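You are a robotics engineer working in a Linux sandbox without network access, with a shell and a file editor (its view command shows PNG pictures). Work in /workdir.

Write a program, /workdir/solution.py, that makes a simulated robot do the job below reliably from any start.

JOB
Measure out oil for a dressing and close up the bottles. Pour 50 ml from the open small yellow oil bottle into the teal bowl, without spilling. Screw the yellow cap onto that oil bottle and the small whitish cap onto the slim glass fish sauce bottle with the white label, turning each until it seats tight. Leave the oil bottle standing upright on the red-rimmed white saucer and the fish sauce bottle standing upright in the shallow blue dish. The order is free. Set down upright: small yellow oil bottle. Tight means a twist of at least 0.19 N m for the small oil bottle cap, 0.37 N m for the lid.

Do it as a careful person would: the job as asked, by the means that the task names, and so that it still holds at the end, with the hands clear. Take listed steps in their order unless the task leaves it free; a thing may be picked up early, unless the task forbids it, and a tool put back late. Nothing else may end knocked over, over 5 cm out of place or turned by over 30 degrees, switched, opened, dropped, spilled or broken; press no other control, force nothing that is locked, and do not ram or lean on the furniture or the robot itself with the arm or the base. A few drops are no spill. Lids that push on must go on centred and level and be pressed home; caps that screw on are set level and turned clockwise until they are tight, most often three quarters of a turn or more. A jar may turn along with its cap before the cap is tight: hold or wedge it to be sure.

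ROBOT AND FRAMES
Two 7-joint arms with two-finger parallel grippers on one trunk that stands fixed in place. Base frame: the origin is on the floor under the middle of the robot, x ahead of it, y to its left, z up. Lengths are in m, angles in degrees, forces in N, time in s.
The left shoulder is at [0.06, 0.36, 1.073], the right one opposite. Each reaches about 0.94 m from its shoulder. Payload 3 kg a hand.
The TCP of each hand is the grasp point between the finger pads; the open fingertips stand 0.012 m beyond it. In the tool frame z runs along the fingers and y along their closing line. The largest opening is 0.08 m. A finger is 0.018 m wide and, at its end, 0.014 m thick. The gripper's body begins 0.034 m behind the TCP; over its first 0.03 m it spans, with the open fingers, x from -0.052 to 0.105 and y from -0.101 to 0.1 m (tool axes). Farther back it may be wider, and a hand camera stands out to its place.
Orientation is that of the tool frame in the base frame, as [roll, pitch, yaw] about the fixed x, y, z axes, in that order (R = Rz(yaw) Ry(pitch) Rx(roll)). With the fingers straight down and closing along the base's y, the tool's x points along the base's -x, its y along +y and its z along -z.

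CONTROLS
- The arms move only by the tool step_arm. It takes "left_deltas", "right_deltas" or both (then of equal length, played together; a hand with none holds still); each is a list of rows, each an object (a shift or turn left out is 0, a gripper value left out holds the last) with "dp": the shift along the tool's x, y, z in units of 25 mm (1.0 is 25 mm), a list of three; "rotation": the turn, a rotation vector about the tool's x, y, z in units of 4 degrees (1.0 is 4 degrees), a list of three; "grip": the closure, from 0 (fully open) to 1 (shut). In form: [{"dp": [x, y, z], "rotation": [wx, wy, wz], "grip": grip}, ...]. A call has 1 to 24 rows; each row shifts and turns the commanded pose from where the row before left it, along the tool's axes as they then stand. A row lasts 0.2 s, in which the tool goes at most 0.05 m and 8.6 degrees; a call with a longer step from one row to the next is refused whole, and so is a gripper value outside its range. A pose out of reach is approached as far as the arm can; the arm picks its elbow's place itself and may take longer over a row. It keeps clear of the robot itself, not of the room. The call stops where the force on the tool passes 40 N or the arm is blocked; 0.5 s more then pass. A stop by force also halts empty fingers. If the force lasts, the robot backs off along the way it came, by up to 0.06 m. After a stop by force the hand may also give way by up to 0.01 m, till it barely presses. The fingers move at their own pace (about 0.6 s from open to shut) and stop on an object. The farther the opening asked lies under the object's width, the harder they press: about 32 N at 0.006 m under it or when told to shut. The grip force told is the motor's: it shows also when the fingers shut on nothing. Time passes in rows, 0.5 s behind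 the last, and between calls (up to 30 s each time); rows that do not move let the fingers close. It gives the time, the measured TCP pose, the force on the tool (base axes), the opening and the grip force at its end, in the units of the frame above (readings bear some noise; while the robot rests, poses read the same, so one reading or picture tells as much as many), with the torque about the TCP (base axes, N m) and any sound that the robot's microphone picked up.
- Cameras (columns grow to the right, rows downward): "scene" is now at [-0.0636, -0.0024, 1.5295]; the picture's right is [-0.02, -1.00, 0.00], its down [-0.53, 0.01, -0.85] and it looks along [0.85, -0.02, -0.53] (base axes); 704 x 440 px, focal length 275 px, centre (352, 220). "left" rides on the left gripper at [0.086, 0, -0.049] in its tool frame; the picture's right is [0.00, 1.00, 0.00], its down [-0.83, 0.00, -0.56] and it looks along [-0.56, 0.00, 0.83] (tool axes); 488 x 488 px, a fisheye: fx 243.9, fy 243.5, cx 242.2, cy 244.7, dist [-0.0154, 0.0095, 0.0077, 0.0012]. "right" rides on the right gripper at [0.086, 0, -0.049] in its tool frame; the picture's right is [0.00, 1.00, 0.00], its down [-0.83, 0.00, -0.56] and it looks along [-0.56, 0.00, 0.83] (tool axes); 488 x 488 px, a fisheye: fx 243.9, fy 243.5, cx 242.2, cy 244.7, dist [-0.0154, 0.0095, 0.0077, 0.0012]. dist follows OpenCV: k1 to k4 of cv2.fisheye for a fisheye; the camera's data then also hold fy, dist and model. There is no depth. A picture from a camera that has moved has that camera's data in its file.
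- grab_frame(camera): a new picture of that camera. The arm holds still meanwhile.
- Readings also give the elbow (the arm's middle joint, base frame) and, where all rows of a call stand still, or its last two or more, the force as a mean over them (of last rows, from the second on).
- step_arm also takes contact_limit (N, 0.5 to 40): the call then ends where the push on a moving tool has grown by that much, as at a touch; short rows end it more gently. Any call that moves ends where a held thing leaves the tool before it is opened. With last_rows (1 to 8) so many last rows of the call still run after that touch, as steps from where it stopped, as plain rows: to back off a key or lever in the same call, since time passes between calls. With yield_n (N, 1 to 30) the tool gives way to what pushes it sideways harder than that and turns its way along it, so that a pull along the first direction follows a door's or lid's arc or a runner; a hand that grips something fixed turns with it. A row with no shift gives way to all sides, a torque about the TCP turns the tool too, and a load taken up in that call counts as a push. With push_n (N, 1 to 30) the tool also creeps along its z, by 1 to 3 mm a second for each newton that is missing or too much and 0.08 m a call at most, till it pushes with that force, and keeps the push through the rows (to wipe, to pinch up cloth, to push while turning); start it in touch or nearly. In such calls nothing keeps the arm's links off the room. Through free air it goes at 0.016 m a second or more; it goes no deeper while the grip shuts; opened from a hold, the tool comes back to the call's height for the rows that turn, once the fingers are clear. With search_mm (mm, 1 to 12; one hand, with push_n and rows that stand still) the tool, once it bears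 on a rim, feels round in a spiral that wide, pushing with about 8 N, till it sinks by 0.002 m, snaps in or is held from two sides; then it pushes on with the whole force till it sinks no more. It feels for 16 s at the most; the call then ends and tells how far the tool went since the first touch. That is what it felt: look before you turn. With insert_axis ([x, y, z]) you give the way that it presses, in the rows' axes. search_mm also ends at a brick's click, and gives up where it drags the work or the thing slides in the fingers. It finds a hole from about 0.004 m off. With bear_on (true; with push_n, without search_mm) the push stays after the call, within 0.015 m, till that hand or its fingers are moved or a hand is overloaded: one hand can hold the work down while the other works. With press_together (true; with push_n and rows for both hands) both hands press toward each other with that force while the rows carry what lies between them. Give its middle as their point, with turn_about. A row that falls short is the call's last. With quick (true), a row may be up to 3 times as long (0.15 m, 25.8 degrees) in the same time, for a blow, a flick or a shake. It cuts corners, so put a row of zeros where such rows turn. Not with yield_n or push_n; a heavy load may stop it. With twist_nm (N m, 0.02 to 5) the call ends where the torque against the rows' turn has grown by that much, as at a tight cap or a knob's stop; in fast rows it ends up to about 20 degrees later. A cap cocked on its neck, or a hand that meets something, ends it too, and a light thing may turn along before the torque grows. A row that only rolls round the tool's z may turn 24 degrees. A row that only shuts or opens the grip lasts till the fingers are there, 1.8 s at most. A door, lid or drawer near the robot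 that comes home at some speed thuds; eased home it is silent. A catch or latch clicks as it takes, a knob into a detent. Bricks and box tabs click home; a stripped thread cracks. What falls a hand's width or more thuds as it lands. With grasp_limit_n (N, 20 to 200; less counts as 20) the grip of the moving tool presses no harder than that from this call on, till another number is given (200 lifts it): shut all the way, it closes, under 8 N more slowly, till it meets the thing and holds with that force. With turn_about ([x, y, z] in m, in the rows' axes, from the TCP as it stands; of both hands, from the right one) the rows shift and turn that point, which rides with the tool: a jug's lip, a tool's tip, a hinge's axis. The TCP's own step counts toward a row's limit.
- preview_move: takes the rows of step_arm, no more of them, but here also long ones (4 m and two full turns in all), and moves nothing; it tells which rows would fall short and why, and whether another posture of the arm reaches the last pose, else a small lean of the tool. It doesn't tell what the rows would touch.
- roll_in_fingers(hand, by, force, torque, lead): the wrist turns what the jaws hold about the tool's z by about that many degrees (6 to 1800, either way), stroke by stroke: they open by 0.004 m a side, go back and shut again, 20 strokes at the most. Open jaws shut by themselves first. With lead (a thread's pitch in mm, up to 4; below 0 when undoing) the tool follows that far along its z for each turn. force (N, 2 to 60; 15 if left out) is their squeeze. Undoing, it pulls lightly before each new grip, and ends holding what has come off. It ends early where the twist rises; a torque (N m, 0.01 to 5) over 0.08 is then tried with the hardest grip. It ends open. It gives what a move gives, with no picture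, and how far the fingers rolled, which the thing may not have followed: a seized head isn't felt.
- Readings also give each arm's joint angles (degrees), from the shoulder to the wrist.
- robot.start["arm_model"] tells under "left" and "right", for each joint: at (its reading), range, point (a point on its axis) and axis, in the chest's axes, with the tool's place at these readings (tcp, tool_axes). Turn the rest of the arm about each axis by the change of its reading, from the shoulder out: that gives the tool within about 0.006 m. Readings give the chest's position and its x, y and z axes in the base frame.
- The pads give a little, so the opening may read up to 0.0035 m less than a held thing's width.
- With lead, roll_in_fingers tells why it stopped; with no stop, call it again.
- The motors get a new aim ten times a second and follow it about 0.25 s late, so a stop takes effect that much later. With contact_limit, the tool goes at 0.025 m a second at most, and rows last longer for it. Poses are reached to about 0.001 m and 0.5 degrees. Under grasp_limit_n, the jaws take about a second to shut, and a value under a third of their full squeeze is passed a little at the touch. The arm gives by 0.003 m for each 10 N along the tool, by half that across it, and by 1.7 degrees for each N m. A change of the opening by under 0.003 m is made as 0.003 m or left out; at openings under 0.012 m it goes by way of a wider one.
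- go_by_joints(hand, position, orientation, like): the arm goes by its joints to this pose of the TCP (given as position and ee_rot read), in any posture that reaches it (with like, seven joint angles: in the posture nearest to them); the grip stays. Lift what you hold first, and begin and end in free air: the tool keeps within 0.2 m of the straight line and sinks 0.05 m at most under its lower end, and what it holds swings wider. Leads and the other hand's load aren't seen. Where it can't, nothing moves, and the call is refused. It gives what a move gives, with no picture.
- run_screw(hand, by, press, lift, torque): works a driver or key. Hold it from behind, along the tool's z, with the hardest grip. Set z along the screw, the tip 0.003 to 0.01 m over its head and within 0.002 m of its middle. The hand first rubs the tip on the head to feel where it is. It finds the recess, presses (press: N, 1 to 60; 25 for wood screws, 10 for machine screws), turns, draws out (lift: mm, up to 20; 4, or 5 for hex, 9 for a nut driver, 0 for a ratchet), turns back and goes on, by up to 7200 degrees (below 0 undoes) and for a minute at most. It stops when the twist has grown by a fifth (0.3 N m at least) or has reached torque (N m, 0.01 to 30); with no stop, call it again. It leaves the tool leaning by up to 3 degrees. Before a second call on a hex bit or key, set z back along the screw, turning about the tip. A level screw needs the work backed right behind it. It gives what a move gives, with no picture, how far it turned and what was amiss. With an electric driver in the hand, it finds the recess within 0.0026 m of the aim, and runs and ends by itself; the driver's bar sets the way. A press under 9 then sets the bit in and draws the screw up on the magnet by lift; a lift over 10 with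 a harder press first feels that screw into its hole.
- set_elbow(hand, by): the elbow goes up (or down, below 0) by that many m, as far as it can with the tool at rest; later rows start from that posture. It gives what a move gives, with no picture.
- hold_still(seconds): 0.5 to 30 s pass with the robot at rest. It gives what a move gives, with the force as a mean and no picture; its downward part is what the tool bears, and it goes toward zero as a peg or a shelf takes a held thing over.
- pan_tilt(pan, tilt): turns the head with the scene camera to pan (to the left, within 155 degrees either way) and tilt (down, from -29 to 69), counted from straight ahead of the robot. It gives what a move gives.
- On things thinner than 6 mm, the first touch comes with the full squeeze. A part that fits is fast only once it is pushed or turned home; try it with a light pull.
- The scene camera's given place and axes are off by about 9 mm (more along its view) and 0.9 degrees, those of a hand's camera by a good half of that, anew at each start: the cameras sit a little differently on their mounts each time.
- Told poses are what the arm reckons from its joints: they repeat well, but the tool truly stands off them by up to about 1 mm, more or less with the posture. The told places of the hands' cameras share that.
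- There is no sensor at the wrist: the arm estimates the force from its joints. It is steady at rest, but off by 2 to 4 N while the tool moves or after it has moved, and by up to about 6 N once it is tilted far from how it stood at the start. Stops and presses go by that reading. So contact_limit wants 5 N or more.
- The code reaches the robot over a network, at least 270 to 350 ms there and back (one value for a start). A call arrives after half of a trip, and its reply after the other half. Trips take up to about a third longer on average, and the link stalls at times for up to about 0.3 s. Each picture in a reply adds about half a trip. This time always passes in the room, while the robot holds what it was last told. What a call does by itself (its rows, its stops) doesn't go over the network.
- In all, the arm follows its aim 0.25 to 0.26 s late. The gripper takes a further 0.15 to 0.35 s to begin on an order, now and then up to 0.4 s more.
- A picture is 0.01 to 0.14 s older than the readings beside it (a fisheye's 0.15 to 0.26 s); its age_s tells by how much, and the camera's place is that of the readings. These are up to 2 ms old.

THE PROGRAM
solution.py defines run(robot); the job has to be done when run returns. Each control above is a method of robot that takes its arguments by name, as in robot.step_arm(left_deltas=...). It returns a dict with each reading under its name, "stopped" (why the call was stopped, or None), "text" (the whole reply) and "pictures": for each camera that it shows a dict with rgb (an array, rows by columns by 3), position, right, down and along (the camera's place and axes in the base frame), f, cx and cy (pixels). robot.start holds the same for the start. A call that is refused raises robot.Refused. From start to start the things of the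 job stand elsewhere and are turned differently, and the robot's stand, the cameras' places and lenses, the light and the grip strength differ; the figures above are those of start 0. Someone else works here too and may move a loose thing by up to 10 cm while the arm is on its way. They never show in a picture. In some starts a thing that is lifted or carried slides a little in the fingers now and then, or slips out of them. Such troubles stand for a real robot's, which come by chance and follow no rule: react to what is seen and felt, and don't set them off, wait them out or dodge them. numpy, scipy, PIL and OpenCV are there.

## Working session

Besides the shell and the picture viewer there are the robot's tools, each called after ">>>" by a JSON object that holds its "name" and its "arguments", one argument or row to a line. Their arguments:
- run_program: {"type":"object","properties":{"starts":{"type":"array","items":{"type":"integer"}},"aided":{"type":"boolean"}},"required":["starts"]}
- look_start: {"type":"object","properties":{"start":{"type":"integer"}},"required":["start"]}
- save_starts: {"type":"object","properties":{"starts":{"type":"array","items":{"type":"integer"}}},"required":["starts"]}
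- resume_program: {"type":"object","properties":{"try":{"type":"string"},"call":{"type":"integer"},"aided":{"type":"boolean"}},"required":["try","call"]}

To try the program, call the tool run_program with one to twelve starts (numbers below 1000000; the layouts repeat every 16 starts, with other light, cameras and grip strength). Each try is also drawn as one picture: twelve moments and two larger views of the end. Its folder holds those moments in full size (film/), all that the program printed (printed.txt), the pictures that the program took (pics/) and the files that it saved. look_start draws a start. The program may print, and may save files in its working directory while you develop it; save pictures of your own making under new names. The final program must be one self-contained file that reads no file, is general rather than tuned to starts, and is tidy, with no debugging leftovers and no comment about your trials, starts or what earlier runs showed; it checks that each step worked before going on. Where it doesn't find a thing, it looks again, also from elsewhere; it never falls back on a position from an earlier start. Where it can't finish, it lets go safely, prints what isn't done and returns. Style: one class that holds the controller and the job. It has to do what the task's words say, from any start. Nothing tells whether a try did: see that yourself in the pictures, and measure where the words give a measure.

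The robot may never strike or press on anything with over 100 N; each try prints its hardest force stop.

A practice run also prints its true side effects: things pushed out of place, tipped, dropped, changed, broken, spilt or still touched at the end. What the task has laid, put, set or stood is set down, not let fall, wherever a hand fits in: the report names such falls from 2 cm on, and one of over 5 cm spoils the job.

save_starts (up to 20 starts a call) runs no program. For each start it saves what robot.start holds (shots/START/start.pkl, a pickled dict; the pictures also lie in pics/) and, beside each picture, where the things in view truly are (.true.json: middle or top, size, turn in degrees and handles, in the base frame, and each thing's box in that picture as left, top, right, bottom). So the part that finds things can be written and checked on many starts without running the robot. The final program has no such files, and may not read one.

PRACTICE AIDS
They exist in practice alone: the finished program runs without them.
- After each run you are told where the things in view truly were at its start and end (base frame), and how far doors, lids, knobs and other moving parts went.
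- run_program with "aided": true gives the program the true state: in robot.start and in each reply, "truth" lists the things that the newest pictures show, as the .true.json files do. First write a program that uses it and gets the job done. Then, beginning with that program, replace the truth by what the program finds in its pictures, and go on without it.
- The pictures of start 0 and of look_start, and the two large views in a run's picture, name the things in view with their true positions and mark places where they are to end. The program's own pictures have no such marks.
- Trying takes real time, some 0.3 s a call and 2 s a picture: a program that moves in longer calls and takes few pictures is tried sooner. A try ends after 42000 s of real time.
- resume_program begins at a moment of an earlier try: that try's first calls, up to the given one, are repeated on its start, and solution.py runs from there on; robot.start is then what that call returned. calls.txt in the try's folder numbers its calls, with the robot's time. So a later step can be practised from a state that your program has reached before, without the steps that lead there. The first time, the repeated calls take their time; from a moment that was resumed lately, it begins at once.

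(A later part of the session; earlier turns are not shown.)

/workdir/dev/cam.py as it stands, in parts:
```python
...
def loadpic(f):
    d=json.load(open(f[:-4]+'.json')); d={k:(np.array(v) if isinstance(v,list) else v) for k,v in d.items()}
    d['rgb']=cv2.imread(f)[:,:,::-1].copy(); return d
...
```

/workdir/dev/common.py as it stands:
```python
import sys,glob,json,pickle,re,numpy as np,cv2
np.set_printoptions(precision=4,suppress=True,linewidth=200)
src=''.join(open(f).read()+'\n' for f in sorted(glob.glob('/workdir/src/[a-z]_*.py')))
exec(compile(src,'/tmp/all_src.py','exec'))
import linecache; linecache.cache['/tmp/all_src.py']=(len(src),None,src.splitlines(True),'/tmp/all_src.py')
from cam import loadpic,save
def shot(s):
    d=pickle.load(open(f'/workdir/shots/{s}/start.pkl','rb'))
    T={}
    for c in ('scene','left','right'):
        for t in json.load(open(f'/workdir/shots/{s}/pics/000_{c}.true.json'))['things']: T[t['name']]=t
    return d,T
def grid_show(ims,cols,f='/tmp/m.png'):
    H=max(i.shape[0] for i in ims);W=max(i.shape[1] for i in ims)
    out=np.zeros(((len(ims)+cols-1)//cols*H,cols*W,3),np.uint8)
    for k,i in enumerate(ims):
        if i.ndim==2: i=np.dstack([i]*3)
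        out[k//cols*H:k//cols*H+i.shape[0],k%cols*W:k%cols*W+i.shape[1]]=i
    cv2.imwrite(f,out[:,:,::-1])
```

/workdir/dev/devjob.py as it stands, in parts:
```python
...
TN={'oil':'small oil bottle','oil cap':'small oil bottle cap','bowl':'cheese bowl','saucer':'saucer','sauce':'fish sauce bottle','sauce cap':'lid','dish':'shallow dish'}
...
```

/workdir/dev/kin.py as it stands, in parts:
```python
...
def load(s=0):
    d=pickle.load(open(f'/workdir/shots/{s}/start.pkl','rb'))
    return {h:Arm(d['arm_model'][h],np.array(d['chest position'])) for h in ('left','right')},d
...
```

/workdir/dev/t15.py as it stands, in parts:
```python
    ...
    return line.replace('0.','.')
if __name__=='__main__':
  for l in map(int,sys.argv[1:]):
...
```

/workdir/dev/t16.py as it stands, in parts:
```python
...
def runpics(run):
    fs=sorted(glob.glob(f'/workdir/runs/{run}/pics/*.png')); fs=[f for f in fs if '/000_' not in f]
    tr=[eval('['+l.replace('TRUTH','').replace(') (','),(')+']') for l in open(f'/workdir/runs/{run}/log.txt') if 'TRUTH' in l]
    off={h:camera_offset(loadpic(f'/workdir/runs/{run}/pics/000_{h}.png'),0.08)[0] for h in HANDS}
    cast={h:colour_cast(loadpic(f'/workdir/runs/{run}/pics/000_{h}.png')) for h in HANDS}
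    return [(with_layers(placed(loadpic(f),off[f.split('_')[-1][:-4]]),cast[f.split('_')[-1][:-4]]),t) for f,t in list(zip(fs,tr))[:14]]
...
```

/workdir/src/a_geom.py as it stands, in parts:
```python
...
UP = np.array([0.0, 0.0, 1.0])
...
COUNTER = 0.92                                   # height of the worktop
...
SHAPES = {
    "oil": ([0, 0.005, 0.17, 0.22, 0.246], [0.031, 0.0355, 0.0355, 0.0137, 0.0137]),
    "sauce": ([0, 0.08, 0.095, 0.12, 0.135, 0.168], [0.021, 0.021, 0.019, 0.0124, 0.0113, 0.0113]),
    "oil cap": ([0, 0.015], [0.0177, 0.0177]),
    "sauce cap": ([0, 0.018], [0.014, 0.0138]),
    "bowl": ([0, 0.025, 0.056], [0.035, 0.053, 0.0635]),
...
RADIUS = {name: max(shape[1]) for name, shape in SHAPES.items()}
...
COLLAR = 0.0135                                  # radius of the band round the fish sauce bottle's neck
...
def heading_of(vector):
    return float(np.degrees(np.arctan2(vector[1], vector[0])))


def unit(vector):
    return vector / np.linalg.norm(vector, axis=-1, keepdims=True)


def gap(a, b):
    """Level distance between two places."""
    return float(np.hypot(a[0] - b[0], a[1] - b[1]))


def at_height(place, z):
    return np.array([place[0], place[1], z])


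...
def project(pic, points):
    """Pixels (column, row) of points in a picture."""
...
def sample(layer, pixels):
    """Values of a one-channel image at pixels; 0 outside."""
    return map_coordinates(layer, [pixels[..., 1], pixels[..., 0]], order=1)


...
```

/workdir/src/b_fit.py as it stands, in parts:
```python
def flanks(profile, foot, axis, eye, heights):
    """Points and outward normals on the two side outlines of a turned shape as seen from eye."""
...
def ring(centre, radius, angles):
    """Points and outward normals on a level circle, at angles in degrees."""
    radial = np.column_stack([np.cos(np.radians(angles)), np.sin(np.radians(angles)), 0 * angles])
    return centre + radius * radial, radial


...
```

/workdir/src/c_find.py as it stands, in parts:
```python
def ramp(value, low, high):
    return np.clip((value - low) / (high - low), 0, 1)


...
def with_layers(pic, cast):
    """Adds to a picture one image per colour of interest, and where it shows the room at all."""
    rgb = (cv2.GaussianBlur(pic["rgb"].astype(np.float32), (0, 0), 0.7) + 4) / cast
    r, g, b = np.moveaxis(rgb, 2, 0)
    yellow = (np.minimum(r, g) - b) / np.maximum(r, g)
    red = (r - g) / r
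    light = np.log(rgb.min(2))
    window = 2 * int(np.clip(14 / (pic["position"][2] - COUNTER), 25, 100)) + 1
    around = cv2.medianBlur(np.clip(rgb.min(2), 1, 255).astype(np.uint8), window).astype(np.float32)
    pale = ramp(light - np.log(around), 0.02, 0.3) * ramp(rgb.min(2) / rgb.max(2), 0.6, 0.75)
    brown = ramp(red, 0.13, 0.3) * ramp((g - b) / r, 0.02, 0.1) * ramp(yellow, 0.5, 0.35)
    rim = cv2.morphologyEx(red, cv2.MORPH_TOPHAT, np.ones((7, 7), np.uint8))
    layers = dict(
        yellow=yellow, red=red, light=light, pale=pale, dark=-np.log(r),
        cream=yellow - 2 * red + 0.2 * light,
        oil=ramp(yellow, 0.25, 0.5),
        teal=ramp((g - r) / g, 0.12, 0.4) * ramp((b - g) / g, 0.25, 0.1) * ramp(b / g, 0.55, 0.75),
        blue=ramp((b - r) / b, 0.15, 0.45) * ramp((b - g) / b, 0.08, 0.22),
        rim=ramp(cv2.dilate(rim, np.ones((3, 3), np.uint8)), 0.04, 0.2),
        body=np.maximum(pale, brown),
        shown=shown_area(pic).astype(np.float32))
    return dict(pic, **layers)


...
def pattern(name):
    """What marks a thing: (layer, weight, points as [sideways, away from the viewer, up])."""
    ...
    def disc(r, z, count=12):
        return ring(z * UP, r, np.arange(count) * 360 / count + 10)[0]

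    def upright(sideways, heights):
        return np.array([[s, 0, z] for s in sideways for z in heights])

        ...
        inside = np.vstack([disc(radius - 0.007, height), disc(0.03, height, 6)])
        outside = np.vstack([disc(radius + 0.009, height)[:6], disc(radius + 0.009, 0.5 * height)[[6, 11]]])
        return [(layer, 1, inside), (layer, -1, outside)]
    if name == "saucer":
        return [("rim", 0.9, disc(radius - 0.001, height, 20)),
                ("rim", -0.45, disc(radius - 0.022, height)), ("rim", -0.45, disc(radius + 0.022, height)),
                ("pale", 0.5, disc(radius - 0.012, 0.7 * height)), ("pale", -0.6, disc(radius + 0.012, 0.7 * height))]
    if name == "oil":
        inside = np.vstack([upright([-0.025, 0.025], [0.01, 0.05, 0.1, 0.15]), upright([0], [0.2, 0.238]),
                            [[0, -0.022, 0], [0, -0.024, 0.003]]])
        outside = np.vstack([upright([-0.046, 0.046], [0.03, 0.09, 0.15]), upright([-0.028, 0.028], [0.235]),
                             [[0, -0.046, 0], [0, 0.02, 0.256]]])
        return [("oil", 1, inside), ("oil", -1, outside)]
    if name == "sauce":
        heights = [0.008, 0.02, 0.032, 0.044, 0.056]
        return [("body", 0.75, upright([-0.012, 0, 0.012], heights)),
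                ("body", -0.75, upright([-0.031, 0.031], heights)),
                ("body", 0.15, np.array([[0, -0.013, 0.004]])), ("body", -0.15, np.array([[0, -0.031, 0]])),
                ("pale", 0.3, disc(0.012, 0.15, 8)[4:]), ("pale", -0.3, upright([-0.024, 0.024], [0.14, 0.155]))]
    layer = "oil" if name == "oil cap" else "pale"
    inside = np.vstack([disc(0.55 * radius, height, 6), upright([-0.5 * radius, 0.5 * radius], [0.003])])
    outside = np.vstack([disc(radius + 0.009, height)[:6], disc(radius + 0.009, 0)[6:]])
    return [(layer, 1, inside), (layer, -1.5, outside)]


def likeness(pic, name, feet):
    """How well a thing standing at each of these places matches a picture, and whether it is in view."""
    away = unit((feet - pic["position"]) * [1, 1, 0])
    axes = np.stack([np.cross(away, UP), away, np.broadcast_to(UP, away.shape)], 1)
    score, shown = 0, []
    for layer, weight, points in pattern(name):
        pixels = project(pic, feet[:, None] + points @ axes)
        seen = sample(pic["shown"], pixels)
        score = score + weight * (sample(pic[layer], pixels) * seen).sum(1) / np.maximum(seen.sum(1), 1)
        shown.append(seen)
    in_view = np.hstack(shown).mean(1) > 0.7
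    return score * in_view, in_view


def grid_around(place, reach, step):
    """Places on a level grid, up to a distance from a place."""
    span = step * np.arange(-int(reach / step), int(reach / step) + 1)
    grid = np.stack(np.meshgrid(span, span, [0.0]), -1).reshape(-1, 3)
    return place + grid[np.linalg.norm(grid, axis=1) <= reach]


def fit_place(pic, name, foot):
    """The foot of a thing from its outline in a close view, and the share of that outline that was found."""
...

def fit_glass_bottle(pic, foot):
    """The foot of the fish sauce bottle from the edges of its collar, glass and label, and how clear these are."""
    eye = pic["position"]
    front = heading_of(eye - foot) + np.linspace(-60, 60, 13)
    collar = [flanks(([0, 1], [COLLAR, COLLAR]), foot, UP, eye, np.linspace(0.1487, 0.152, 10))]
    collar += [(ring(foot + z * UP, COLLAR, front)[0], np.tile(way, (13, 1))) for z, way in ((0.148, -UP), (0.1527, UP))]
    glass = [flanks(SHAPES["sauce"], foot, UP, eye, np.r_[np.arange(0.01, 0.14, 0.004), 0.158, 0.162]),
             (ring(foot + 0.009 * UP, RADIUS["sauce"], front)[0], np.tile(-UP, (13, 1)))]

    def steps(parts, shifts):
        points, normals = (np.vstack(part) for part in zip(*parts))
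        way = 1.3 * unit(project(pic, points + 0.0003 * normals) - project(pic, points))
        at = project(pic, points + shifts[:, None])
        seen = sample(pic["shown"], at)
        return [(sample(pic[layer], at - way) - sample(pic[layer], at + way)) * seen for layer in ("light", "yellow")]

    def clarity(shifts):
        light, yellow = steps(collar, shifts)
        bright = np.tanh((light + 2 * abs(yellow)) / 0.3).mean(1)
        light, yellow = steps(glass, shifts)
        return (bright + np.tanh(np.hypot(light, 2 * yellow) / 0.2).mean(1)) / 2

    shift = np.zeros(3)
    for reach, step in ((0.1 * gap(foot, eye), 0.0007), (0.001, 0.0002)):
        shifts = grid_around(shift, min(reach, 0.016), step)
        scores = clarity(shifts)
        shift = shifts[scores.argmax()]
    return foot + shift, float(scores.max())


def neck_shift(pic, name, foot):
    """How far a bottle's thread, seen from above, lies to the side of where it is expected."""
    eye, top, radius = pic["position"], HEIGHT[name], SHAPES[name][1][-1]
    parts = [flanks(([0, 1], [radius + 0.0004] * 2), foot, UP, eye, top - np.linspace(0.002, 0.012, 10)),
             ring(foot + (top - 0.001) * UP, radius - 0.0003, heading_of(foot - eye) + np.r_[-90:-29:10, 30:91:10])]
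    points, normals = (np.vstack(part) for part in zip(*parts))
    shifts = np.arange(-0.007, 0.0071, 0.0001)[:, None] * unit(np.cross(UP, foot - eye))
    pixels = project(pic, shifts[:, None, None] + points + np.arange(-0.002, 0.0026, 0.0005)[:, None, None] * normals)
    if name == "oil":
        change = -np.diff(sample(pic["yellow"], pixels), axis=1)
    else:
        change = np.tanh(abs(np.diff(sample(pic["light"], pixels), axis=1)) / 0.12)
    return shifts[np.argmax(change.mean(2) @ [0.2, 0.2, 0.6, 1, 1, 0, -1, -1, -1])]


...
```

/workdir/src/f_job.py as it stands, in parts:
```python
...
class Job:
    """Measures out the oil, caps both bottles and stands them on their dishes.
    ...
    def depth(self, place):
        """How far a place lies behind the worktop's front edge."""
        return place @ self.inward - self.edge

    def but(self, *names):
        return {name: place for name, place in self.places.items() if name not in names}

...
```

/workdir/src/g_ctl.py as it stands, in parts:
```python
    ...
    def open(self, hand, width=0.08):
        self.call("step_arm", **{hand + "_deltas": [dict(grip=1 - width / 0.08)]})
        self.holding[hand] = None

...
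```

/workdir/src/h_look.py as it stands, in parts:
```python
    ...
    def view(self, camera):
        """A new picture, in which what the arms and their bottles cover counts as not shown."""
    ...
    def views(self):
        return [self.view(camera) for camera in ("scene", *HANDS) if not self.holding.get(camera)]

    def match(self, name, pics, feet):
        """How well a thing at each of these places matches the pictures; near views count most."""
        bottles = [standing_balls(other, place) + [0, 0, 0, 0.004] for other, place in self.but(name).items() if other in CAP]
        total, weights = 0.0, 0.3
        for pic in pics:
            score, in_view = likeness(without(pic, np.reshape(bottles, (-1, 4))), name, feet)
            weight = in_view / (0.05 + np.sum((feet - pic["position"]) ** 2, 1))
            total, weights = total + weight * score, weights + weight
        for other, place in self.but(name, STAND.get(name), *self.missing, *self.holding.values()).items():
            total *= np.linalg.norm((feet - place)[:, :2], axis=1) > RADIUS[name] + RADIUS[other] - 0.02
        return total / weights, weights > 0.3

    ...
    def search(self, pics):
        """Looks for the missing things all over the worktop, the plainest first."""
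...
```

>>> {"name": "run_program", "arguments": {
  "starts": [17,2,19,4,21,24,26,11,12,13,30,15],
  "aided": true
}}

```text
start 17: the program ran to its end; ended at 29 s after 17 calls; force stops 0; side effects: none; picture: runs/012_start17/film.png
truly, at the start (base frame, m): fish sauce bottle middle [0.623, -0.043, 1.004], turned 110.0 degrees; shallow dish middle [0.687, -0.32, 0.935], turned 140.0 degrees; small oil bottle middle [0.835, 0.169, 1.043], turned 11.0 degrees; cheese bowl middle [0.844, -0.04, 0.948], turned -95.0 degrees; saucer middle [0.843, 0.361, 0.927], turned -127.0 degrees; small oil bottle cap middle [0.733, 0.166, 0.927], turned -95.0 degrees
truly, at the end (base frame, m): fish sauce bottle middle [0.623, -0.043, 1.004], turned 110.0 degrees; shallow dish middle [0.687, -0.32, 0.935], turned 140.0 degrees; small oil bottle middle [0.835, 0.169, 1.043], turned 11.0 degrees; cheese bowl middle [0.844, -0.04, 0.948], turned -95.0 degrees; saucer middle [0.843, 0.361, 0.927], turned -127.0 degrees
0

start 2: the program ran to its end; ended at 29 s after 17 calls; force stops 0; side effects: none; picture: runs/012_start2/film.png
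truly, at the start (base frame, m): fish sauce bottle middle [0.633, -0.029, 1.004], turned 2.0 degrees; shallow dish middle [0.818, -0.28, 0.935], turned 66.0 degrees; small oil bottle middle [0.817, 0.15, 1.043], turned 25.0 degrees; cheese bowl middle [0.802, -0.024, 0.948], turned -131.0 degrees; saucer middle [0.733, 0.399, 0.927], turned 85.0 degrees; lid middle [0.674, -0.112, 0.929], turned -92.0 degrees; small oil bottle cap middle [0.727, 0.217, 0.927], turned -92.0 degrees
truly, at the end (base frame, m): fish sauce bottle middle [0.633, -0.029, 1.004], turned 2.0 degrees; shallow dish middle [0.818, -0.28, 0.935], turned 66.0 degrees; small oil bottle middle [0.817, 0.15, 1.043], turned 25.0 degrees; cheese bowl middle [0.802, -0.024, 0.948], turned -131.0 degrees; saucer middle [0.733, 0.399, 0.927], turned 85.0 degrees
0

start 19: the program ran to its end; ended at 31 s after 17 calls; force stops 0; side effects: none; picture: runs/012_start19/film.png
truly, at the start (base frame, m): fish sauce bottle middle [0.815, -0.049, 1.004], turned -98.0 degrees; shallow dish middle [0.888, -0.236, 0.935], turned -27.0 degrees; small oil bottle middle [0.687, 0.14, 1.043], turned 96.0 degrees; cheese bowl middle [0.86, 0.06, 0.948], turned -84.0 degrees; saucer middle [0.924, 0.457, 0.927], turned 115.0 degrees
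truly, at the end (base frame, m): fish sauce bottle middle [0.815, -0.049, 1.004], turned -98.0 degrees; shallow dish middle [0.888, -0.236, 0.935], turned -27.0 degrees; small oil bottle middle [0.687, 0.14, 1.043], turned 96.0 degrees; cheese bowl middle [0.86, 0.06, 0.948], turned -84.0 degrees; saucer middle [0.924, 0.457, 0.927], turned 115.0 degrees
0

start 4: the program ran to its end; ended at 30 s after 17 calls; force stops 0; side effects: none; picture: runs/012_start4/film.png
truly, at the start (base frame, m): fish sauce bottle middle [0.625, -0.229, 1.004], turned -83.0 degrees; shallow dish middle [0.814, -0.201, 0.935], turned 130.0 degrees; small oil bottle middle [0.787, 0.186, 1.043], turned -78.0 degrees; cheese bowl middle [0.807, 0.047, 0.948], turned -86.0 degrees; saucer middle [0.624, 0.559, 0.927], turned 38.0 degrees; small oil bottle cap middle [0.662, 0.231, 0.927], turned -86.0 degrees; tall tub lid middle [0.998, 0.167, 1.196], turned -86.0 degrees; lid middle [0.648, -0.101, 0.929], turned -86.0 degrees; small blue glass middle [0.999, 0.283, 1.514], turned -86.0 degrees
truly, at the end (base frame, m): fish sauce bottle middle [0.625, -0.229, 1.004], turned -83.0 degrees; shallow dish middle [0.814, -0.201, 0.935], turned 130.0 degrees; small oil bottle middle [0.787, 0.186, 1.043], turned -78.0 degrees; cheese bowl middle [0.807, 0.047, 0.948], turned -86.0 degrees; saucer middle [0.624, 0.559, 0.927], turned 38.0 degrees
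0

start 21: the program ran to its end; ended at 30 s after 17 calls; force stops 0; side effects: none; picture: runs/012_start21/film.png
truly, at the start (base frame, m): fish sauce bottle middle [0.621, -0.296, 1.004], turned 97.0 degrees; shallow dish middle [0.797, -0.278, 0.935], turned -83.0 degrees; small oil bottle middle [0.666, 0.057, 1.043], turned -161.0 degrees; cheese bowl middle [0.836, 0.071, 0.948], turned 0.0 degrees; saucer middle [0.832, 0.481, 0.927], turned -64.0 degrees
truly, at the end (base frame, m): fish sauce bottle middle [0.621, -0.296, 1.004], turned 97.0 degrees; shallow dish middle [0.797, -0.278, 0.935], turned -83.0 degrees; small oil bottle middle [0.666, 0.057, 1.043], turned -161.0 degrees; cheese bowl middle [0.836, 0.071, 0.948], turned 0.0 degrees; saucer middle [0.832, 0.481, 0.927], turned -64.0 degrees
0

start 24: the program ran to its end; ended at 33 s after 17 calls; force stops 0; side effects: none; picture: runs/012_start24/film.png
truly, at the start (base frame, m): fish sauce bottle middle [0.686, -0.105, 1.004], turned 26.0 degrees; shallow dish middle [0.783, -0.289, 0.935], turned 154.0 degrees; small oil bottle middle [0.626, 0.108, 1.043], turned -147.0 degrees; cheese bowl middle [0.788, 0.114, 0.948], turned -71.0 degrees; saucer middle [0.844, 0.508, 0.927], turned 178.0 degrees; lid middle [0.614, -0.123, 0.929], turned -92.0 degrees
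truly, at the end (base frame, m): fish sauce bottle middle [0.686, -0.105, 1.004], turned 26.0 degrees; shallow dish middle [0.783, -0.289, 0.935], turned 154.0 degrees; small oil bottle middle [0.626, 0.108, 1.043], turned -147.0 degrees; cheese bowl middle [0.788, 0.114, 0.948], turned -71.0 degrees; saucer middle [0.844, 0.508, 0.927], turned 178.0 degrees
0

start 26: the program ran to its end; ended at 27 s after 17 calls; force stops 0; side effects: none; picture: runs/012_start26/film.png
truly, at the start (base frame, m): fish sauce bottle middle [0.568, 0.352, 1.004], turned -53.0 degrees; shallow dish middle [0.759, 0.218, 0.935], turned -89.0 degrees; small oil bottle middle [0.581, 0.652, 1.043], turned -55.0 degrees; cheese bowl middle [0.721, 0.509, 0.948], turned 35.0 degrees; saucer middle [0.497, 0.948, 0.927], turned -34.0 degrees
truly, at the end (base frame, m): fish sauce bottle middle [0.568, 0.352, 1.004], turned -53.0 degrees; shallow dish middle [0.759, 0.218, 0.935], turned -89.0 degrees; small oil bottle middle [0.581, 0.652, 1.043], turned -55.0 degrees; cheese bowl middle [0.721, 0.509, 0.948], turned 35.0 degrees; saucer middle [0.497, 0.948, 0.927], turned -34.0 degrees; small oil bottle cap middle [0.466, 0.614, 0.927], turned -51.0 degrees
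0

start 11: the program ran to its end; ended at 32 s after 17 calls; force stops 0; side effects: none; picture: runs/012_start11/film.png
truly, at the start (base frame, m): fish sauce bottle middle [0.509, 0.324, 1.004], turned -96.0 degrees; shallow dish middle [0.798, 0.268, 0.935], turned -128.0 degrees; small oil bottle middle [0.49, 0.625, 1.043], turned -9.0 degrees; cheese bowl middle [0.655, 0.391, 0.948], turned 121.0 degrees; saucer middle [0.49, 0.842, 0.927], turned -64.0 degrees
truly, at the end (base frame, m): fish sauce bottle middle [0.509, 0.324, 1.004], turned -96.0 degrees; shallow dish middle [0.798, 0.268, 0.935], turned -128.0 degrees; small oil bottle middle [0.49, 0.625, 1.043], turned -9.0 degrees; cheese bowl middle [0.655, 0.391, 0.948], turned 121.0 degrees; saucer middle [0.49, 0.842, 0.927], turned -64.0 degrees; small blue glass middle [0.629, 0.802, 1.514], turned -50.0 degrees; wine glass middle [0.55, 0.88, 1.575], turned -50.0 degrees; tall tub lid middle [0.695, 0.708, 1.196], turned -50.0 degrees; mug middle [0.687, 0.692, 1.541], turned 120.0 degrees; small oil bottle cap middle [0.385, 0.564, 0.927], turned -50.0 degrees
0

start 12: the program ran to its end; ended at 31 s after 17 calls; force stops 0; side effects: none; picture: runs/012_start12/film.png
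truly, at the start (base frame, m): fish sauce bottle middle [0.692, 0.032, 1.004], turned 142.0 degrees; shallow dish middle [0.76, -0.235, 0.935], turned 16.0 degrees; small oil bottle middle [0.665, 0.138, 1.043], turned 145.0 degrees; cheese bowl middle [0.797, 0.063, 0.948], turned -86.0 degrees; saucer middle [0.861, 0.402, 0.927], turned -8.0 degrees; lid middle [0.636, -0.083, 0.929], turned -86.0 degrees; small oil bottle cap middle [0.655, 0.249, 0.927], turned -86.0 degrees
truly, at the end (base frame, m): fish sauce bottle middle [0.692, 0.032, 1.004], turned 142.0 degrees; shallow dish middle [0.76, -0.235, 0.935], turned 16.0 degrees; small oil bottle middle [0.665, 0.138, 1.043], turned 145.0 degrees; cheese bowl middle [0.797, 0.063, 0.948], turned -86.0 degrees; saucer middle [0.861, 0.402, 0.927], turned -8.0 degrees
0

start 13: the program ran to its end; ended at 30 s after 17 calls; force stops 0; side effects: none; picture: runs/012_start13/film.png
truly, at the start (base frame, m): fish sauce bottle middle [0.586, -0.214, 1.004], turned 2.0 degrees; shallow dish middle [0.763, -0.315, 0.935], turned 21.0 degrees; small oil bottle middle [0.785, 0.052, 1.043], turned 4.0 degrees; cheese bowl middle [0.69, -0.082, 0.948], turned 154.0 degrees; saucer middle [0.671, 0.412, 0.927], turned 165.0 degrees
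truly, at the end (base frame, m): fish sauce bottle middle [0.586, -0.214, 1.004], turned 2.0 degrees; shallow dish middle [0.763, -0.315, 0.935], turned 21.0 degrees; small oil bottle middle [0.785, 0.052, 1.043], turned 4.0 degrees; cheese bowl middle [0.69, -0.082, 0.948], turned 154.0 degrees; saucer middle [0.671, 0.412, 0.927], turned 165.0 degrees
0

start 30: the program ran to its end; ended at 30 s after 17 calls; force stops 0; side effects: none; picture: runs/012_start30/film.png
truly, at the start (base frame, m): fish sauce bottle middle [0.588, -0.081, 1.004], turned -93.0 degrees; shallow dish middle [0.79, -0.104, 0.935], turned 71.0 degrees; small oil bottle middle [0.568, 0.171, 1.043], turned -42.0 degrees; cheese bowl middle [0.771, 0.144, 0.948], turned -83.0 degrees; saucer middle [0.803, 0.613, 0.927], turned 43.0 degrees; lid middle [0.618, -0.011, 0.929], turned -83.0 degrees
truly, at the end (base frame, m): fish sauce bottle middle [0.588, -0.081, 1.004], turned -93.0 degrees; shallow dish middle [0.79, -0.104, 0.935], turned 71.0 degrees; small oil bottle middle [0.568, 0.171, 1.043], turned -42.0 degrees; cheese bowl middle [0.771, 0.144, 0.948], turned -83.0 degrees; saucer middle [0.803, 0.613, 0.927], turned 43.0 degrees
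0

start 15: the program ran to its end; ended at 29 s after 17 calls; force stops 0; side effects: none; picture: runs/012_start15/film.png
truly, at the start (base frame, m): fish sauce bottle middle [0.659, 0.118, 1.004], turned -73.0 degrees; shallow dish middle [0.828, -0.122, 0.935], turned -170.0 degrees; small oil bottle middle [0.793, 0.232, 1.043], turned -61.0 degrees; cheese bowl middle [0.858, 0.06, 0.948], turned 17.0 degrees; saucer middle [0.705, 0.454, 0.927], turned 27.0 degrees; lid middle [0.691, -0.065, 0.929], turned -84.0 degrees; small oil bottle cap middle [0.699, 0.268, 0.927], turned -84.0 degrees
truly, at the end (base frame, m): fish sauce bottle middle [0.659, 0.118, 1.004], turned -73.0 degrees; shallow dish middle [0.828, -0.122, 0.935], turned -170.0 degrees; small oil bottle middle [0.793, 0.232, 1.043], turned -61.0 degrees; cheese bowl middle [0.858, 0.06, 0.948], turned 17.0 degrees; saucer middle [0.705, 0.454, 0.927], turned 27.0 degrees
0
```

```bash
cd /workdir/dev; cat > replay.py <<'E'
from common import *
import types,os
from devjob import TN
LAY=pickle.load(open('/workdir/dev/layouts.pkl','rb'))
def true_places(l):
    P,n,dist=LAY[l%16]; P=dict(P); T={}; side=np.cross(UP,n)
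    for q in (l%16,l%16+16): T.update(shot(q)[1])
    for k in TN:
        if TN[k] in T: P[k]=at_height(T[TN[k]]['centre'],COUNTER)
    if 'lid' not in T: P['sauce cap']=P['oil cap']-0.039*n-0.33*side
    return P
def records(run):
    out=[]
    with open(f'/workdir/runs/{run}/views.pkl','rb') as f:
        try:
            while 1: out.append(pickle.load(f))
        except EOFError: pass
    fs=sorted((f for f in glob.glob(f'/workdir/runs/{run}/pics/*.png') if '/000_' not in f),key=lambda f:int(os.path.basename(f).split('_')[0]))
    for r,f in zip(out,fs): r['file']=f
    return out
def job_at(r):
    j=Job.__new__(Job); vars(j).update({k:(v.copy() if hasattr(v,'copy') else v) for k,v in r.items()}); return j
def pic_of(r):
    j=job_at(r); j.call=lambda *a,**k:{'pictures':{r['camera']:loadpic(r['file'])}}; return j.view(r['camera'])
E
cat > t23.py <<'E'
from replay import *
for run in sys.argv[1:]:
    R=records(run); P=true_places(int(run.split('start')[1])); pics=[pic_of(r) for r in R[:9]]
    j=job_at(R[0]); log={}
    def m(name,ps,feet,j=j):
        sc,iv=Job.match(j,name,ps,feet); d=np.linalg.norm(feet-P[name],axis=1); near=d<0.02; far=d>0.06
        log[name]='%2.0f/%2.0f'%(100*sc[near].max(initial=0),100*sc[far].max())+('!' if sc[far].max()>sc[near].max(initial=0)-0.15 else ' '); return sc,iv
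    j.match=m; j.search(pics[:2]); line=run[9:].ljust(3)+' '.join(log.values())
    j.inward,j.edge=R[3]['inward'],R[3]['edge']
    for ps in (pics[:4],pics[2:4]+pics[5:]):
        log.clear(); j.missing|={'saucer','sauce','oil cap','sauce cap'}; j.places=j.but(*j.missing); j.search(ps); line+=' | '+' '.join(log.values())
    print(line,'edge %.0f %.3f'%(heading_of(j.inward),j.depth(P['oil cap'])))
E
cd ..; python - <<'E'
p='/workdir/src/c_find.py'; s=open(p).read()
a=s.index('def likeness'); b=s.index('def grid_around')
s=s[:a]+'''def likeness(pic, name, feet):
    """How well a thing standing at each of these places matches a picture, and how fully it is in view (0 to 1)."""
    away = unit((feet - pic["position"]) * [1, 1, 0])
    axes = np.stack([np.cross(away, UP), away, np.broadcast_to(UP, away.shape)], 1)
    score, shown = 0, []
    for layer, weight, points in pattern(name):
        pixels = project(pic, feet[:, None] + points @ axes)
        seen = sample(pic["shown"], pixels)
        score = score + weight * (sample(pic[layer], pixels) * seen + 0.3 * (1 - seen)).mean(1)
        shown.append(seen)
    return score, ramp(np.hstack(shown).mean(1), 0.6, 0.95)


'''+s[b:]
a=s.index('        heights = [0.008, 0.02'); b=s.index('    layer = "oil" if name')
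s=s[:a]+'''        heights = [0.012, 0.024, 0.036, 0.048, 0.06]
        label = np.vstack([upright([-0.012, 0.012], heights) - [0, 0.017, 0], upright([0], heights) - [0, radius, 0]])
        return [("pale", 0.5, label), ("body", 0.35, label),
                ("pale", -0.6, upright([-0.032, 0.032], heights)), ("body", -0.3, upright([-0.032, 0.032], heights)),
                ("body", -0.3, disc(0.032, 0)[7:11]), ("pale", -0.2, upright([-0.005, 0.005], [0.09, 0.105, 0.12])),
                ("pale", 0.3, disc(0.012, 0.15, 8)[4:]), ("pale", -0.2, upright([-0.025, 0.025], [0.14, 0.155]))]
'''+s[b:]
open(p,'w').write(s)
p='/workdir/src/h_look.py'; s=open(p).read()
s=s.replace('''            weight = in_view / (0.05 + np.sum((feet - pic["position"]) ** 2, 1))
            total, weights = total + weight * score, weights + weight
''','''            nearness = 1 / (0.05 + np.sum((feet - pic["position"]) ** 2, 1))
            total, weights = total + nearness * in_view * score, weights + nearness * np.maximum(in_view, 0.05)
            seen = seen | (in_view > 0.8)
''').replace("total, weights = 0.0, 0.3","total, weights, seen = 0.0, 0.0, False").replace("weights > 0.3","seen")
open(p,'w').write(s)
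E
cd dev; cat > par.sh <<'E'
#!/bin/bash
# par.sh script args... : two processes
s=$1; shift; a=(); b=(); i=0; for x in "$@"; do if ((i%2)); then b+=($x); else a+=($x); fi; ((i++)); done
export OMP_NUM_THREADS=1 OPENBLAS_NUM_THREADS=1
python $s "${a[@]}" > /tmp/a.txt 2>&1 & python $s "${b[@]}" > /tmp/b.txt 2>&1; wait; cat /tmp/a.txt /tmp/b.txt
E
chmod +x par.sh; ./par.sh t23.py $(ls ../runs | grep ^012)
```

```text
11 90/26  79/50  90/31  | 101/17  93/33  97/10  75/22  | 92/18  91/36  98/12  77/22  edge 39 0.104
13 99/31  87/44  97/31  | 98/18  54/21  95/17  52/29  | 111/13  33/30! 97/13  68/26  edge -2 0.110
17 80/29  82/71! 79/39  | 64/16  42/31! 85/17  54/30  | 75/15  33/30! 91/11  59/41  edge -5 0.111
2  95/28  91/74  95/37  | 87/16  63/31  93/ 8  79/26  | 102/15  44/34! 96/10  79/33  edge -2 0.108
24 85/27  80/35  95/35  | 80/14  72/30  96/ 3  87/34  | 89/13  69/32  97/ 1  85/35  edge -2 0.112
30 98/26  74/21  93/35  | 84/20  76/25  97/ 2  90/30  | 84/14  76/23  97/ 1  90/39  edge 7 0.103
12 72/34  79/26  84/38  | 83/15  35/34! 91/ 6  83/33  | 80/14  48/33! 96/ 2  85/25  edge 4 0.106
15 92/28  71/59! 84/32  | 86/18  84/28  97/ 4  68/35  | 91/16  75/32  97/ 1  75/32  edge 6 0.108
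19 75/31  80/48  90/36  | 64/15  88/26  97/ 4  84/24  | 78/15  97/40  97/ 1  90/27  edge 6 0.117
21 75/27  74/34  87/31  | 72/14  43/26  97/ 1  75/26  | 92/13  45/31! 97/ 2  81/30  edge -7 0.100
26 93/28  71/33  97/34  | 100/20  83/22  97/12  51/27  | 93/18  79/39  99/12  49/28  edge 40 0.102
4  87/30  75/50  91/33  | 110/13  68/55! 95/ 4  72/36  | 103/15  70/31  97/ 1  78/37  edge 4 0.100
```

```bash
cd /workdir/dev; cat > t24.py <<'E'
from replay import *
def elev(p,foot,h0=-0.04,h1=0.19,w=0.045,res=0.001):
    d=unit((foot-p['position'])*[1,1,0]); side=np.cross(d,UP)
    hh,ss=np.meshgrid(np.arange(h1,h0,-res),np.arange(-w,w,res),indexing='ij')
    uv=project(p,foot+hh[...,None]*UP+ss[...,None]*side).astype(np.float32); return cv2.remap(np.clip(p['rgb']/p['cast'],0,255).astype(np.uint8),uv[...,0],uv[...,1],cv2.INTER_CUBIC)
if __name__=='__main__':
  ims=[]
  for run in sorted(glob.glob('../runs/012*')):
    run=run[8:]; R=records(run); P=true_places(int(run.split('start')[1]))
    for k in (0,1,2,3,7,8): ims.append(elev(dict(pic_of(R[k]),cast=R[k]['casts'][R[k]['camera']]),P['sauce']))
    cv2.putText(ims[-6],run[9:],(3,14),0,0.5,(0,255,0),1)
  grid_show(ims,18)
E
python t24.py
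```

```text
(no output)
```

View /tmp/m.png

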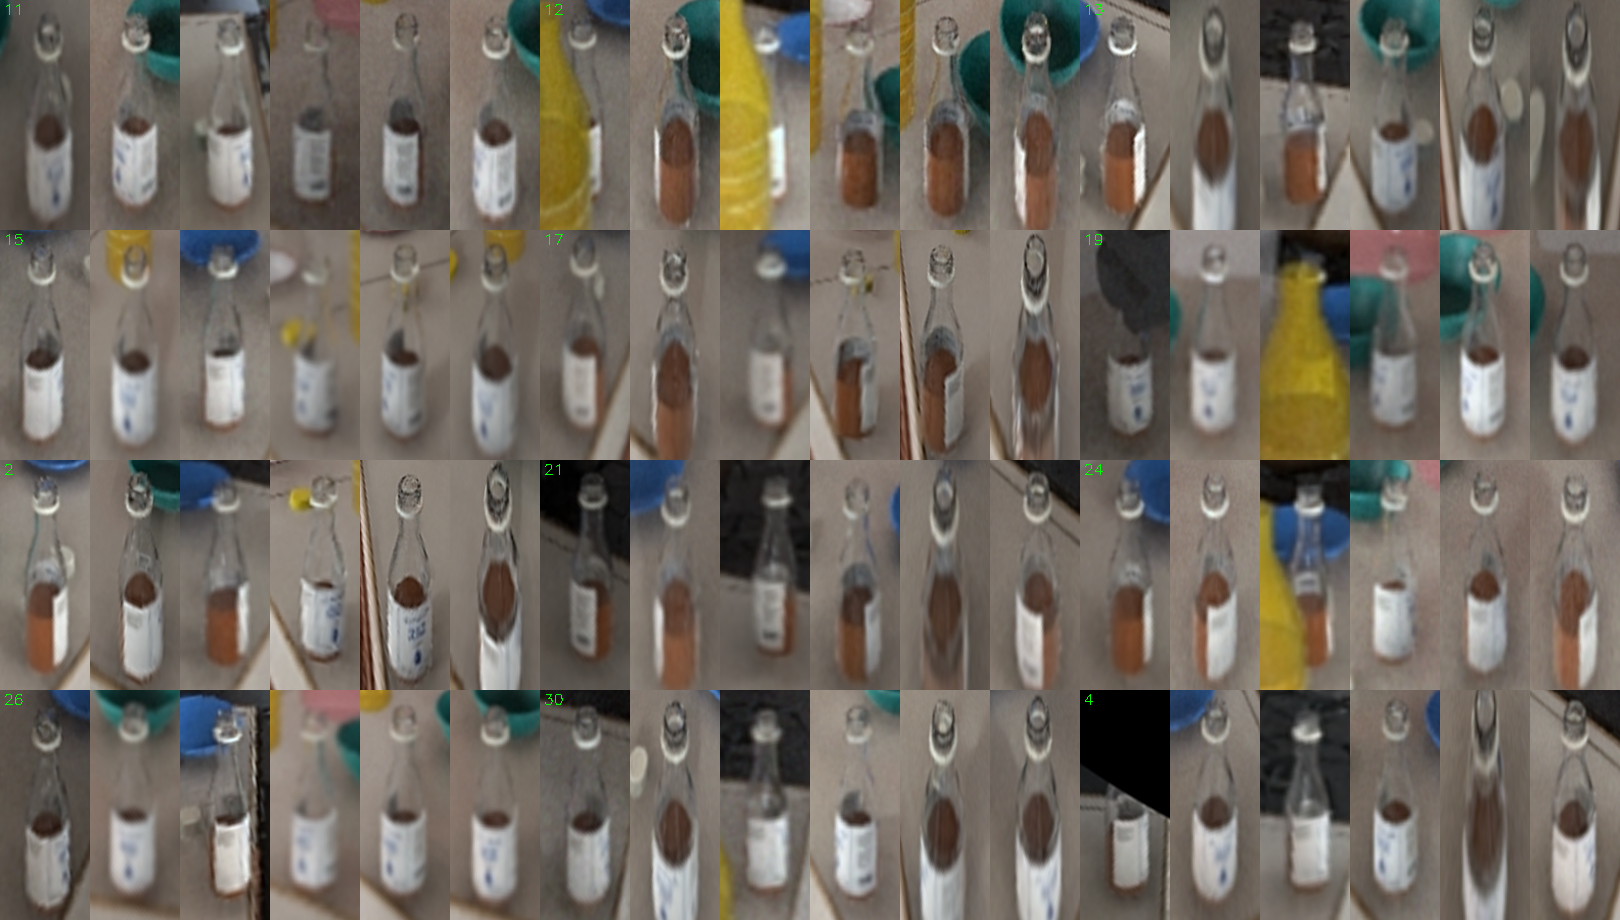

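```bash
cd /workdir; python - <<'E'
p='/workdir/src/c_find.py'; s=open(p).read()
a=s.index('    around = cv2.median'); b=s.index('    rim = cv2.morph')
s=s[:a]+'''    plain = ramp(rgb.min(2) / rgb.max(2), 0.6, 0.75)

    def over_around(layer):
        return layer - cv2.medianBlur(np.clip(64 * layer - 128, 0, 255).astype(np.uint8), window) / np.float32(64) - 2

    pale = ramp(over_around(light), 0.03, 0.3) * plain
    paper = ramp(over_around(light - 3 * np.clip((r - b) / r, 0, 0.25)), 0.12, 0.4) * plain
    brown = ramp(red, 0.16, 0.27) * ramp((g - b) / r, 0.06, 0.11) * ramp(yellow, 0.45, 0.3)
'''+s[b:]
s=s.replace("body=np.maximum(pale, brown),","body=np.maximum(np.maximum(pale, paper), brown),\n        streak=ramp(cv2.dilate(cv2.morphologyEx(light, cv2.MORPH_TOPHAT, np.ones((13, 13), np.uint8)), None), 0.1, 0.4),")
a=s.index('        return [("pale", 0.5, label)'); b=s.index('    layer = "oil" if name')
s=s[:a]+'''        return [("body", 0.8, label), ("body", -1, upright([-0.033, 0.033], heights)),
                ("body", -0.3, disc(0.034, 0)[7:11]), ("body", -0.2, upright([-0.005, 0.005], [0.1, 0.11, 0.12])),
                ("streak", 0.4, disc(COLLAR, 0.15)[6:]), ("streak", -0.4, upright([-0.026, 0.026], [0.14, 0.155]))]
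'''+s[b:]
open(p,'w').write(s)
E
cd dev; sed -i "s/else ' '); return sc,iv/else ' ')+(str(feet[far][sc[far].argmax()][:2].round(2)) if sc[far].max()>0.48 else ''); return sc,iv/" t23.py; ./par.sh t23.py $(ls ../runs | grep ^012)
```

```text
11 90/26  79/50 [0.54 0.66] 90/31  | 101/17  95/38  97/11  73/22  | 92/18  96/34  98/12  76/23  edge 39 0.104
13 99/31  87/44  97/31  | 98/18  74/32  95/17  54/30  | 111/13  60/20  97/12  73/29  edge -2 0.110
17 80/29  82/71![0.9  0.15] 79/39  | 64/16  66/40  98/18  86/31  | 74/15  45/24  98/ 9  88/34  edge -5 0.111
2  95/28  91/74 [0.89 0.13] 95/37  | 87/16  93/30  93/ 8  79/26  | 102/15  78/33  96/10  80/33  edge -2 0.108
24 85/27  80/35  95/35  | 80/14  98/36  96/ 4  88/35  | 89/13  98/32  97/ 1  85/35  edge -2 0.112
30 98/26  74/21  93/35  | 84/20  84/22  97/ 2  90/30  | 84/14  85/22  97/ 1  90/40  edge 7 0.103
12 72/34  79/26  84/38  | 83/15  85/35  92/ 4  84/28  | 80/14  76/29  95/ 2  85/26  edge 4 0.106
15 92/28  71/59![0.86 0.2 ] 84/32  | 86/18  98/28  97/ 4  68/34  | 91/16  88/31  97/ 1  75/31  edge 6 0.108
19 75/31  80/48 [0.75 0.13] 90/36  | 64/15  97/22  97/ 4  84/24  | 78/15  99/33  96/ 1  92/27  edge 6 0.117
21 75/27  74/34  87/31  | 72/14  72/25  97/ 2  76/25  | 92/13  60/32  97/ 2  82/29  edge -7 0.100
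26 93/28  71/33  97/34  | 100/20  82/32  97/14  60/27  | 93/18  79/32  99/12  49/28  edge 40 0.102
4  87/30  75/50 [0.86 0.15] 91/33  | 110/13  79/44  94/ 1  71/35  | 103/15  69/29  97/ 1  78/37  edge 4 0.100
```

```bash
cd /workdir; python - <<'E'
p='/workdir/src/c_find.py'; s=open(p).read()
a=s.index('        inside = np.vstack([upright([-0.025'); b=s.index('    if name == "sauce":\n        heights = [0.012')
s=s[:a]+'''        return [("oil", 0.6, upright([-0.025, 0.025], [0.02, 0.06, 0.1, 0.15])),
                ("oil", -0.8, upright([-0.047, 0.047], [0.02, 0.06, 0.1, 0.15])),
                ("oil", 0.25, disc(0.022, 0)[7:11]), ("oil", -0.4, disc(0.047, 0)[7:11]),
                ("oil", 0.15, upright([0], [0.2, 0.238])), ("oil", -0.2, upright([-0.028, 0.028], [0.235]))]
'''+s[b:]
a=s.index('def fit_glass_bottle'); b=s.index('def neck_shift')
s=s[:a]+'''def fit_glass_bottle(pic, foot):
    """The foot of the fish sauce bottle from the edges of its glass and its collar or cap, and how clear these are."""
    eye = pic["position"]
    front = heading_of(eye - foot) + np.linspace(-60, 60, 13)

    def arc(height, radius, angles, way):
        return ring(foot + height * UP, radius, angles)[0], np.tile(way * UP, (len(angles), 1))

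    def band(top, angles):
        return [flanks(([0, 1], [COLLAR, COLLAR]), foot, UP, eye, np.linspace(0.1487, top - 0.001, 10)),
                arc(0.148, COLLAR, front, -1), arc(top, COLLAR, angles, 1)]

    glass = [flanks(SHAPES["sauce"], foot, UP, eye, np.arange(0.01, 0.14, 0.004)), arc(0.009, RADIUS["sauce"], front, -1)]

    def steps(parts, shifts):
        points, normals = (np.vstack(part) for part in zip(*parts))
        way = 1.3 * unit(project(pic, points + 0.0003 * normals) - project(pic, points))
        at = project(pic, points + shifts[:, None])
        seen = sample(pic["shown"], at)
        return [(sample(pic[layer], at - way) - sample(pic[layer], at + way)) * seen for layer in ("light", "yellow")]

    def clarity(shifts):
        bright = [np.tanh((light + 2 * abs(yellow)) / 0.3).mean(1)
                  for light, yellow in (steps(band(0.1527, front), shifts), steps(band(0.1705, front + 180), shifts))]
        light, yellow = steps(glass, shifts)
        return np.maximum(*bright) + np.tanh(np.hypot(light, 2 * yellow) / 0.2).mean(1)

    coarse = grid_around(np.zeros(3), 0.012, 0.0008)
    scores = clarity(coarse)
    fine = grid_around(coarse[scores.argmax()], 0.001, 0.0002)
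    best = clarity(fine)
    return foot + fine[best.argmax()], float(best.max() - np.median(scores))


'''+s[b:]
open(p,'w').write(s)
E
cd dev; cat > t25.py <<'E'
from replay import *
# all close fits of the sauce bottle in runs
for run in sys.argv[1:]:
    out=[]
    for r in records(run):
        if 'locate' in r['stack'] and gap(r['places']['sauce'],r['state'][r['camera']+'_position'])<0.11 and abs(r['state'][r['camera']+'_ee_rot'][1])>60:
            f,sh=fit_place(pic_of(r),'sauce',r['places']['sauce']); out.append('%.0f,%.0f %.2f'%(*(1000*(f-r['T']['sauce']['centre'] if r['T'] else f))[:2],sh))
    print(run,' | '.join(out))
E
./par.sh t25.py 011_start4 011_start6; python - <<'E'
from t16 import *
for s in (1,17,49,6,38):
    R=runpics(f'010_start{s}'); p,t=R[3]; foot=at_height(t[0][0],COUNTER); f,sh=fit_place(p,'sauce',foot+[0.004,0.004,0]); print(s,((f-foot)*1000).round(1),round(sh,2))
E
./par.sh t23.py 012_start17 012_start2 012_start15 012_start19
```

```text
Traceback (most recent call last):
  File "/workdir/dev/t25.py", line 5, in <module>
    for r in records(run):
             ~~~~~~~^^^^^
  File "/workdir/dev/replay.py", line 14, in records
    with open(f'/workdir/runs/{run}/views.pkl','rb') as f:
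         ~~~~^^^^^^^^^^^^^^^^^^^^^^^^^^^^^^^^^^^^^^^
FileNotFoundError: [Errno 2] No such file or directory: '/workdir/runs/011_start4/views.pkl'
Traceback (most recent call last):
  File "/workdir/dev/t25.py", line 5, in <module>
    for r in records(run):
             ~~~~~~~^^^^^
  File "/workdir/dev/replay.py", line 14, in records
    with open(f'/workdir/runs/{run}/views.pkl','rb') as f:
         ~~~~^^^^^^^^^^^^^^^^^^^^^^^^^^^^^^^^^^^^^^^
FileNotFoundError: [Errno 2] No such file or directory: '/workdir/runs/011_start6/views.pkl'
1 [0.8 0.4 0. ] 0.79
17 [2.2 0.2 0. ] 0.69
49 [ 1.2 -4.4  0. ] 0.62
6 [ 0.6 -0.4  0. ] 0.93
38 [ 1.6 -0.4  0. ] 0.93
17 80/29  71/48  79/39  | 66/15  66/41  98/12  86/28  | 74/15  44/24  98/ 4  88/32  edge -5 0.111
15 92/28  69/40  84/32  | 86/18  98/28  97/ 4  68/34  | 91/16  88/31  97/ 1  75/31  edge 6 0.108
2  95/28  88/56 [0.88 0.13] 95/37  | 87/16  94/30  93/17  80/26  | 103/15  79/33  95/17  80/32  edge -2 0.108
19 75/31  81/28  90/36  | 64/15  97/22  97/ 4  84/24  | 78/15  99/33  96/ 1  92/27  edge 6 0.117
```

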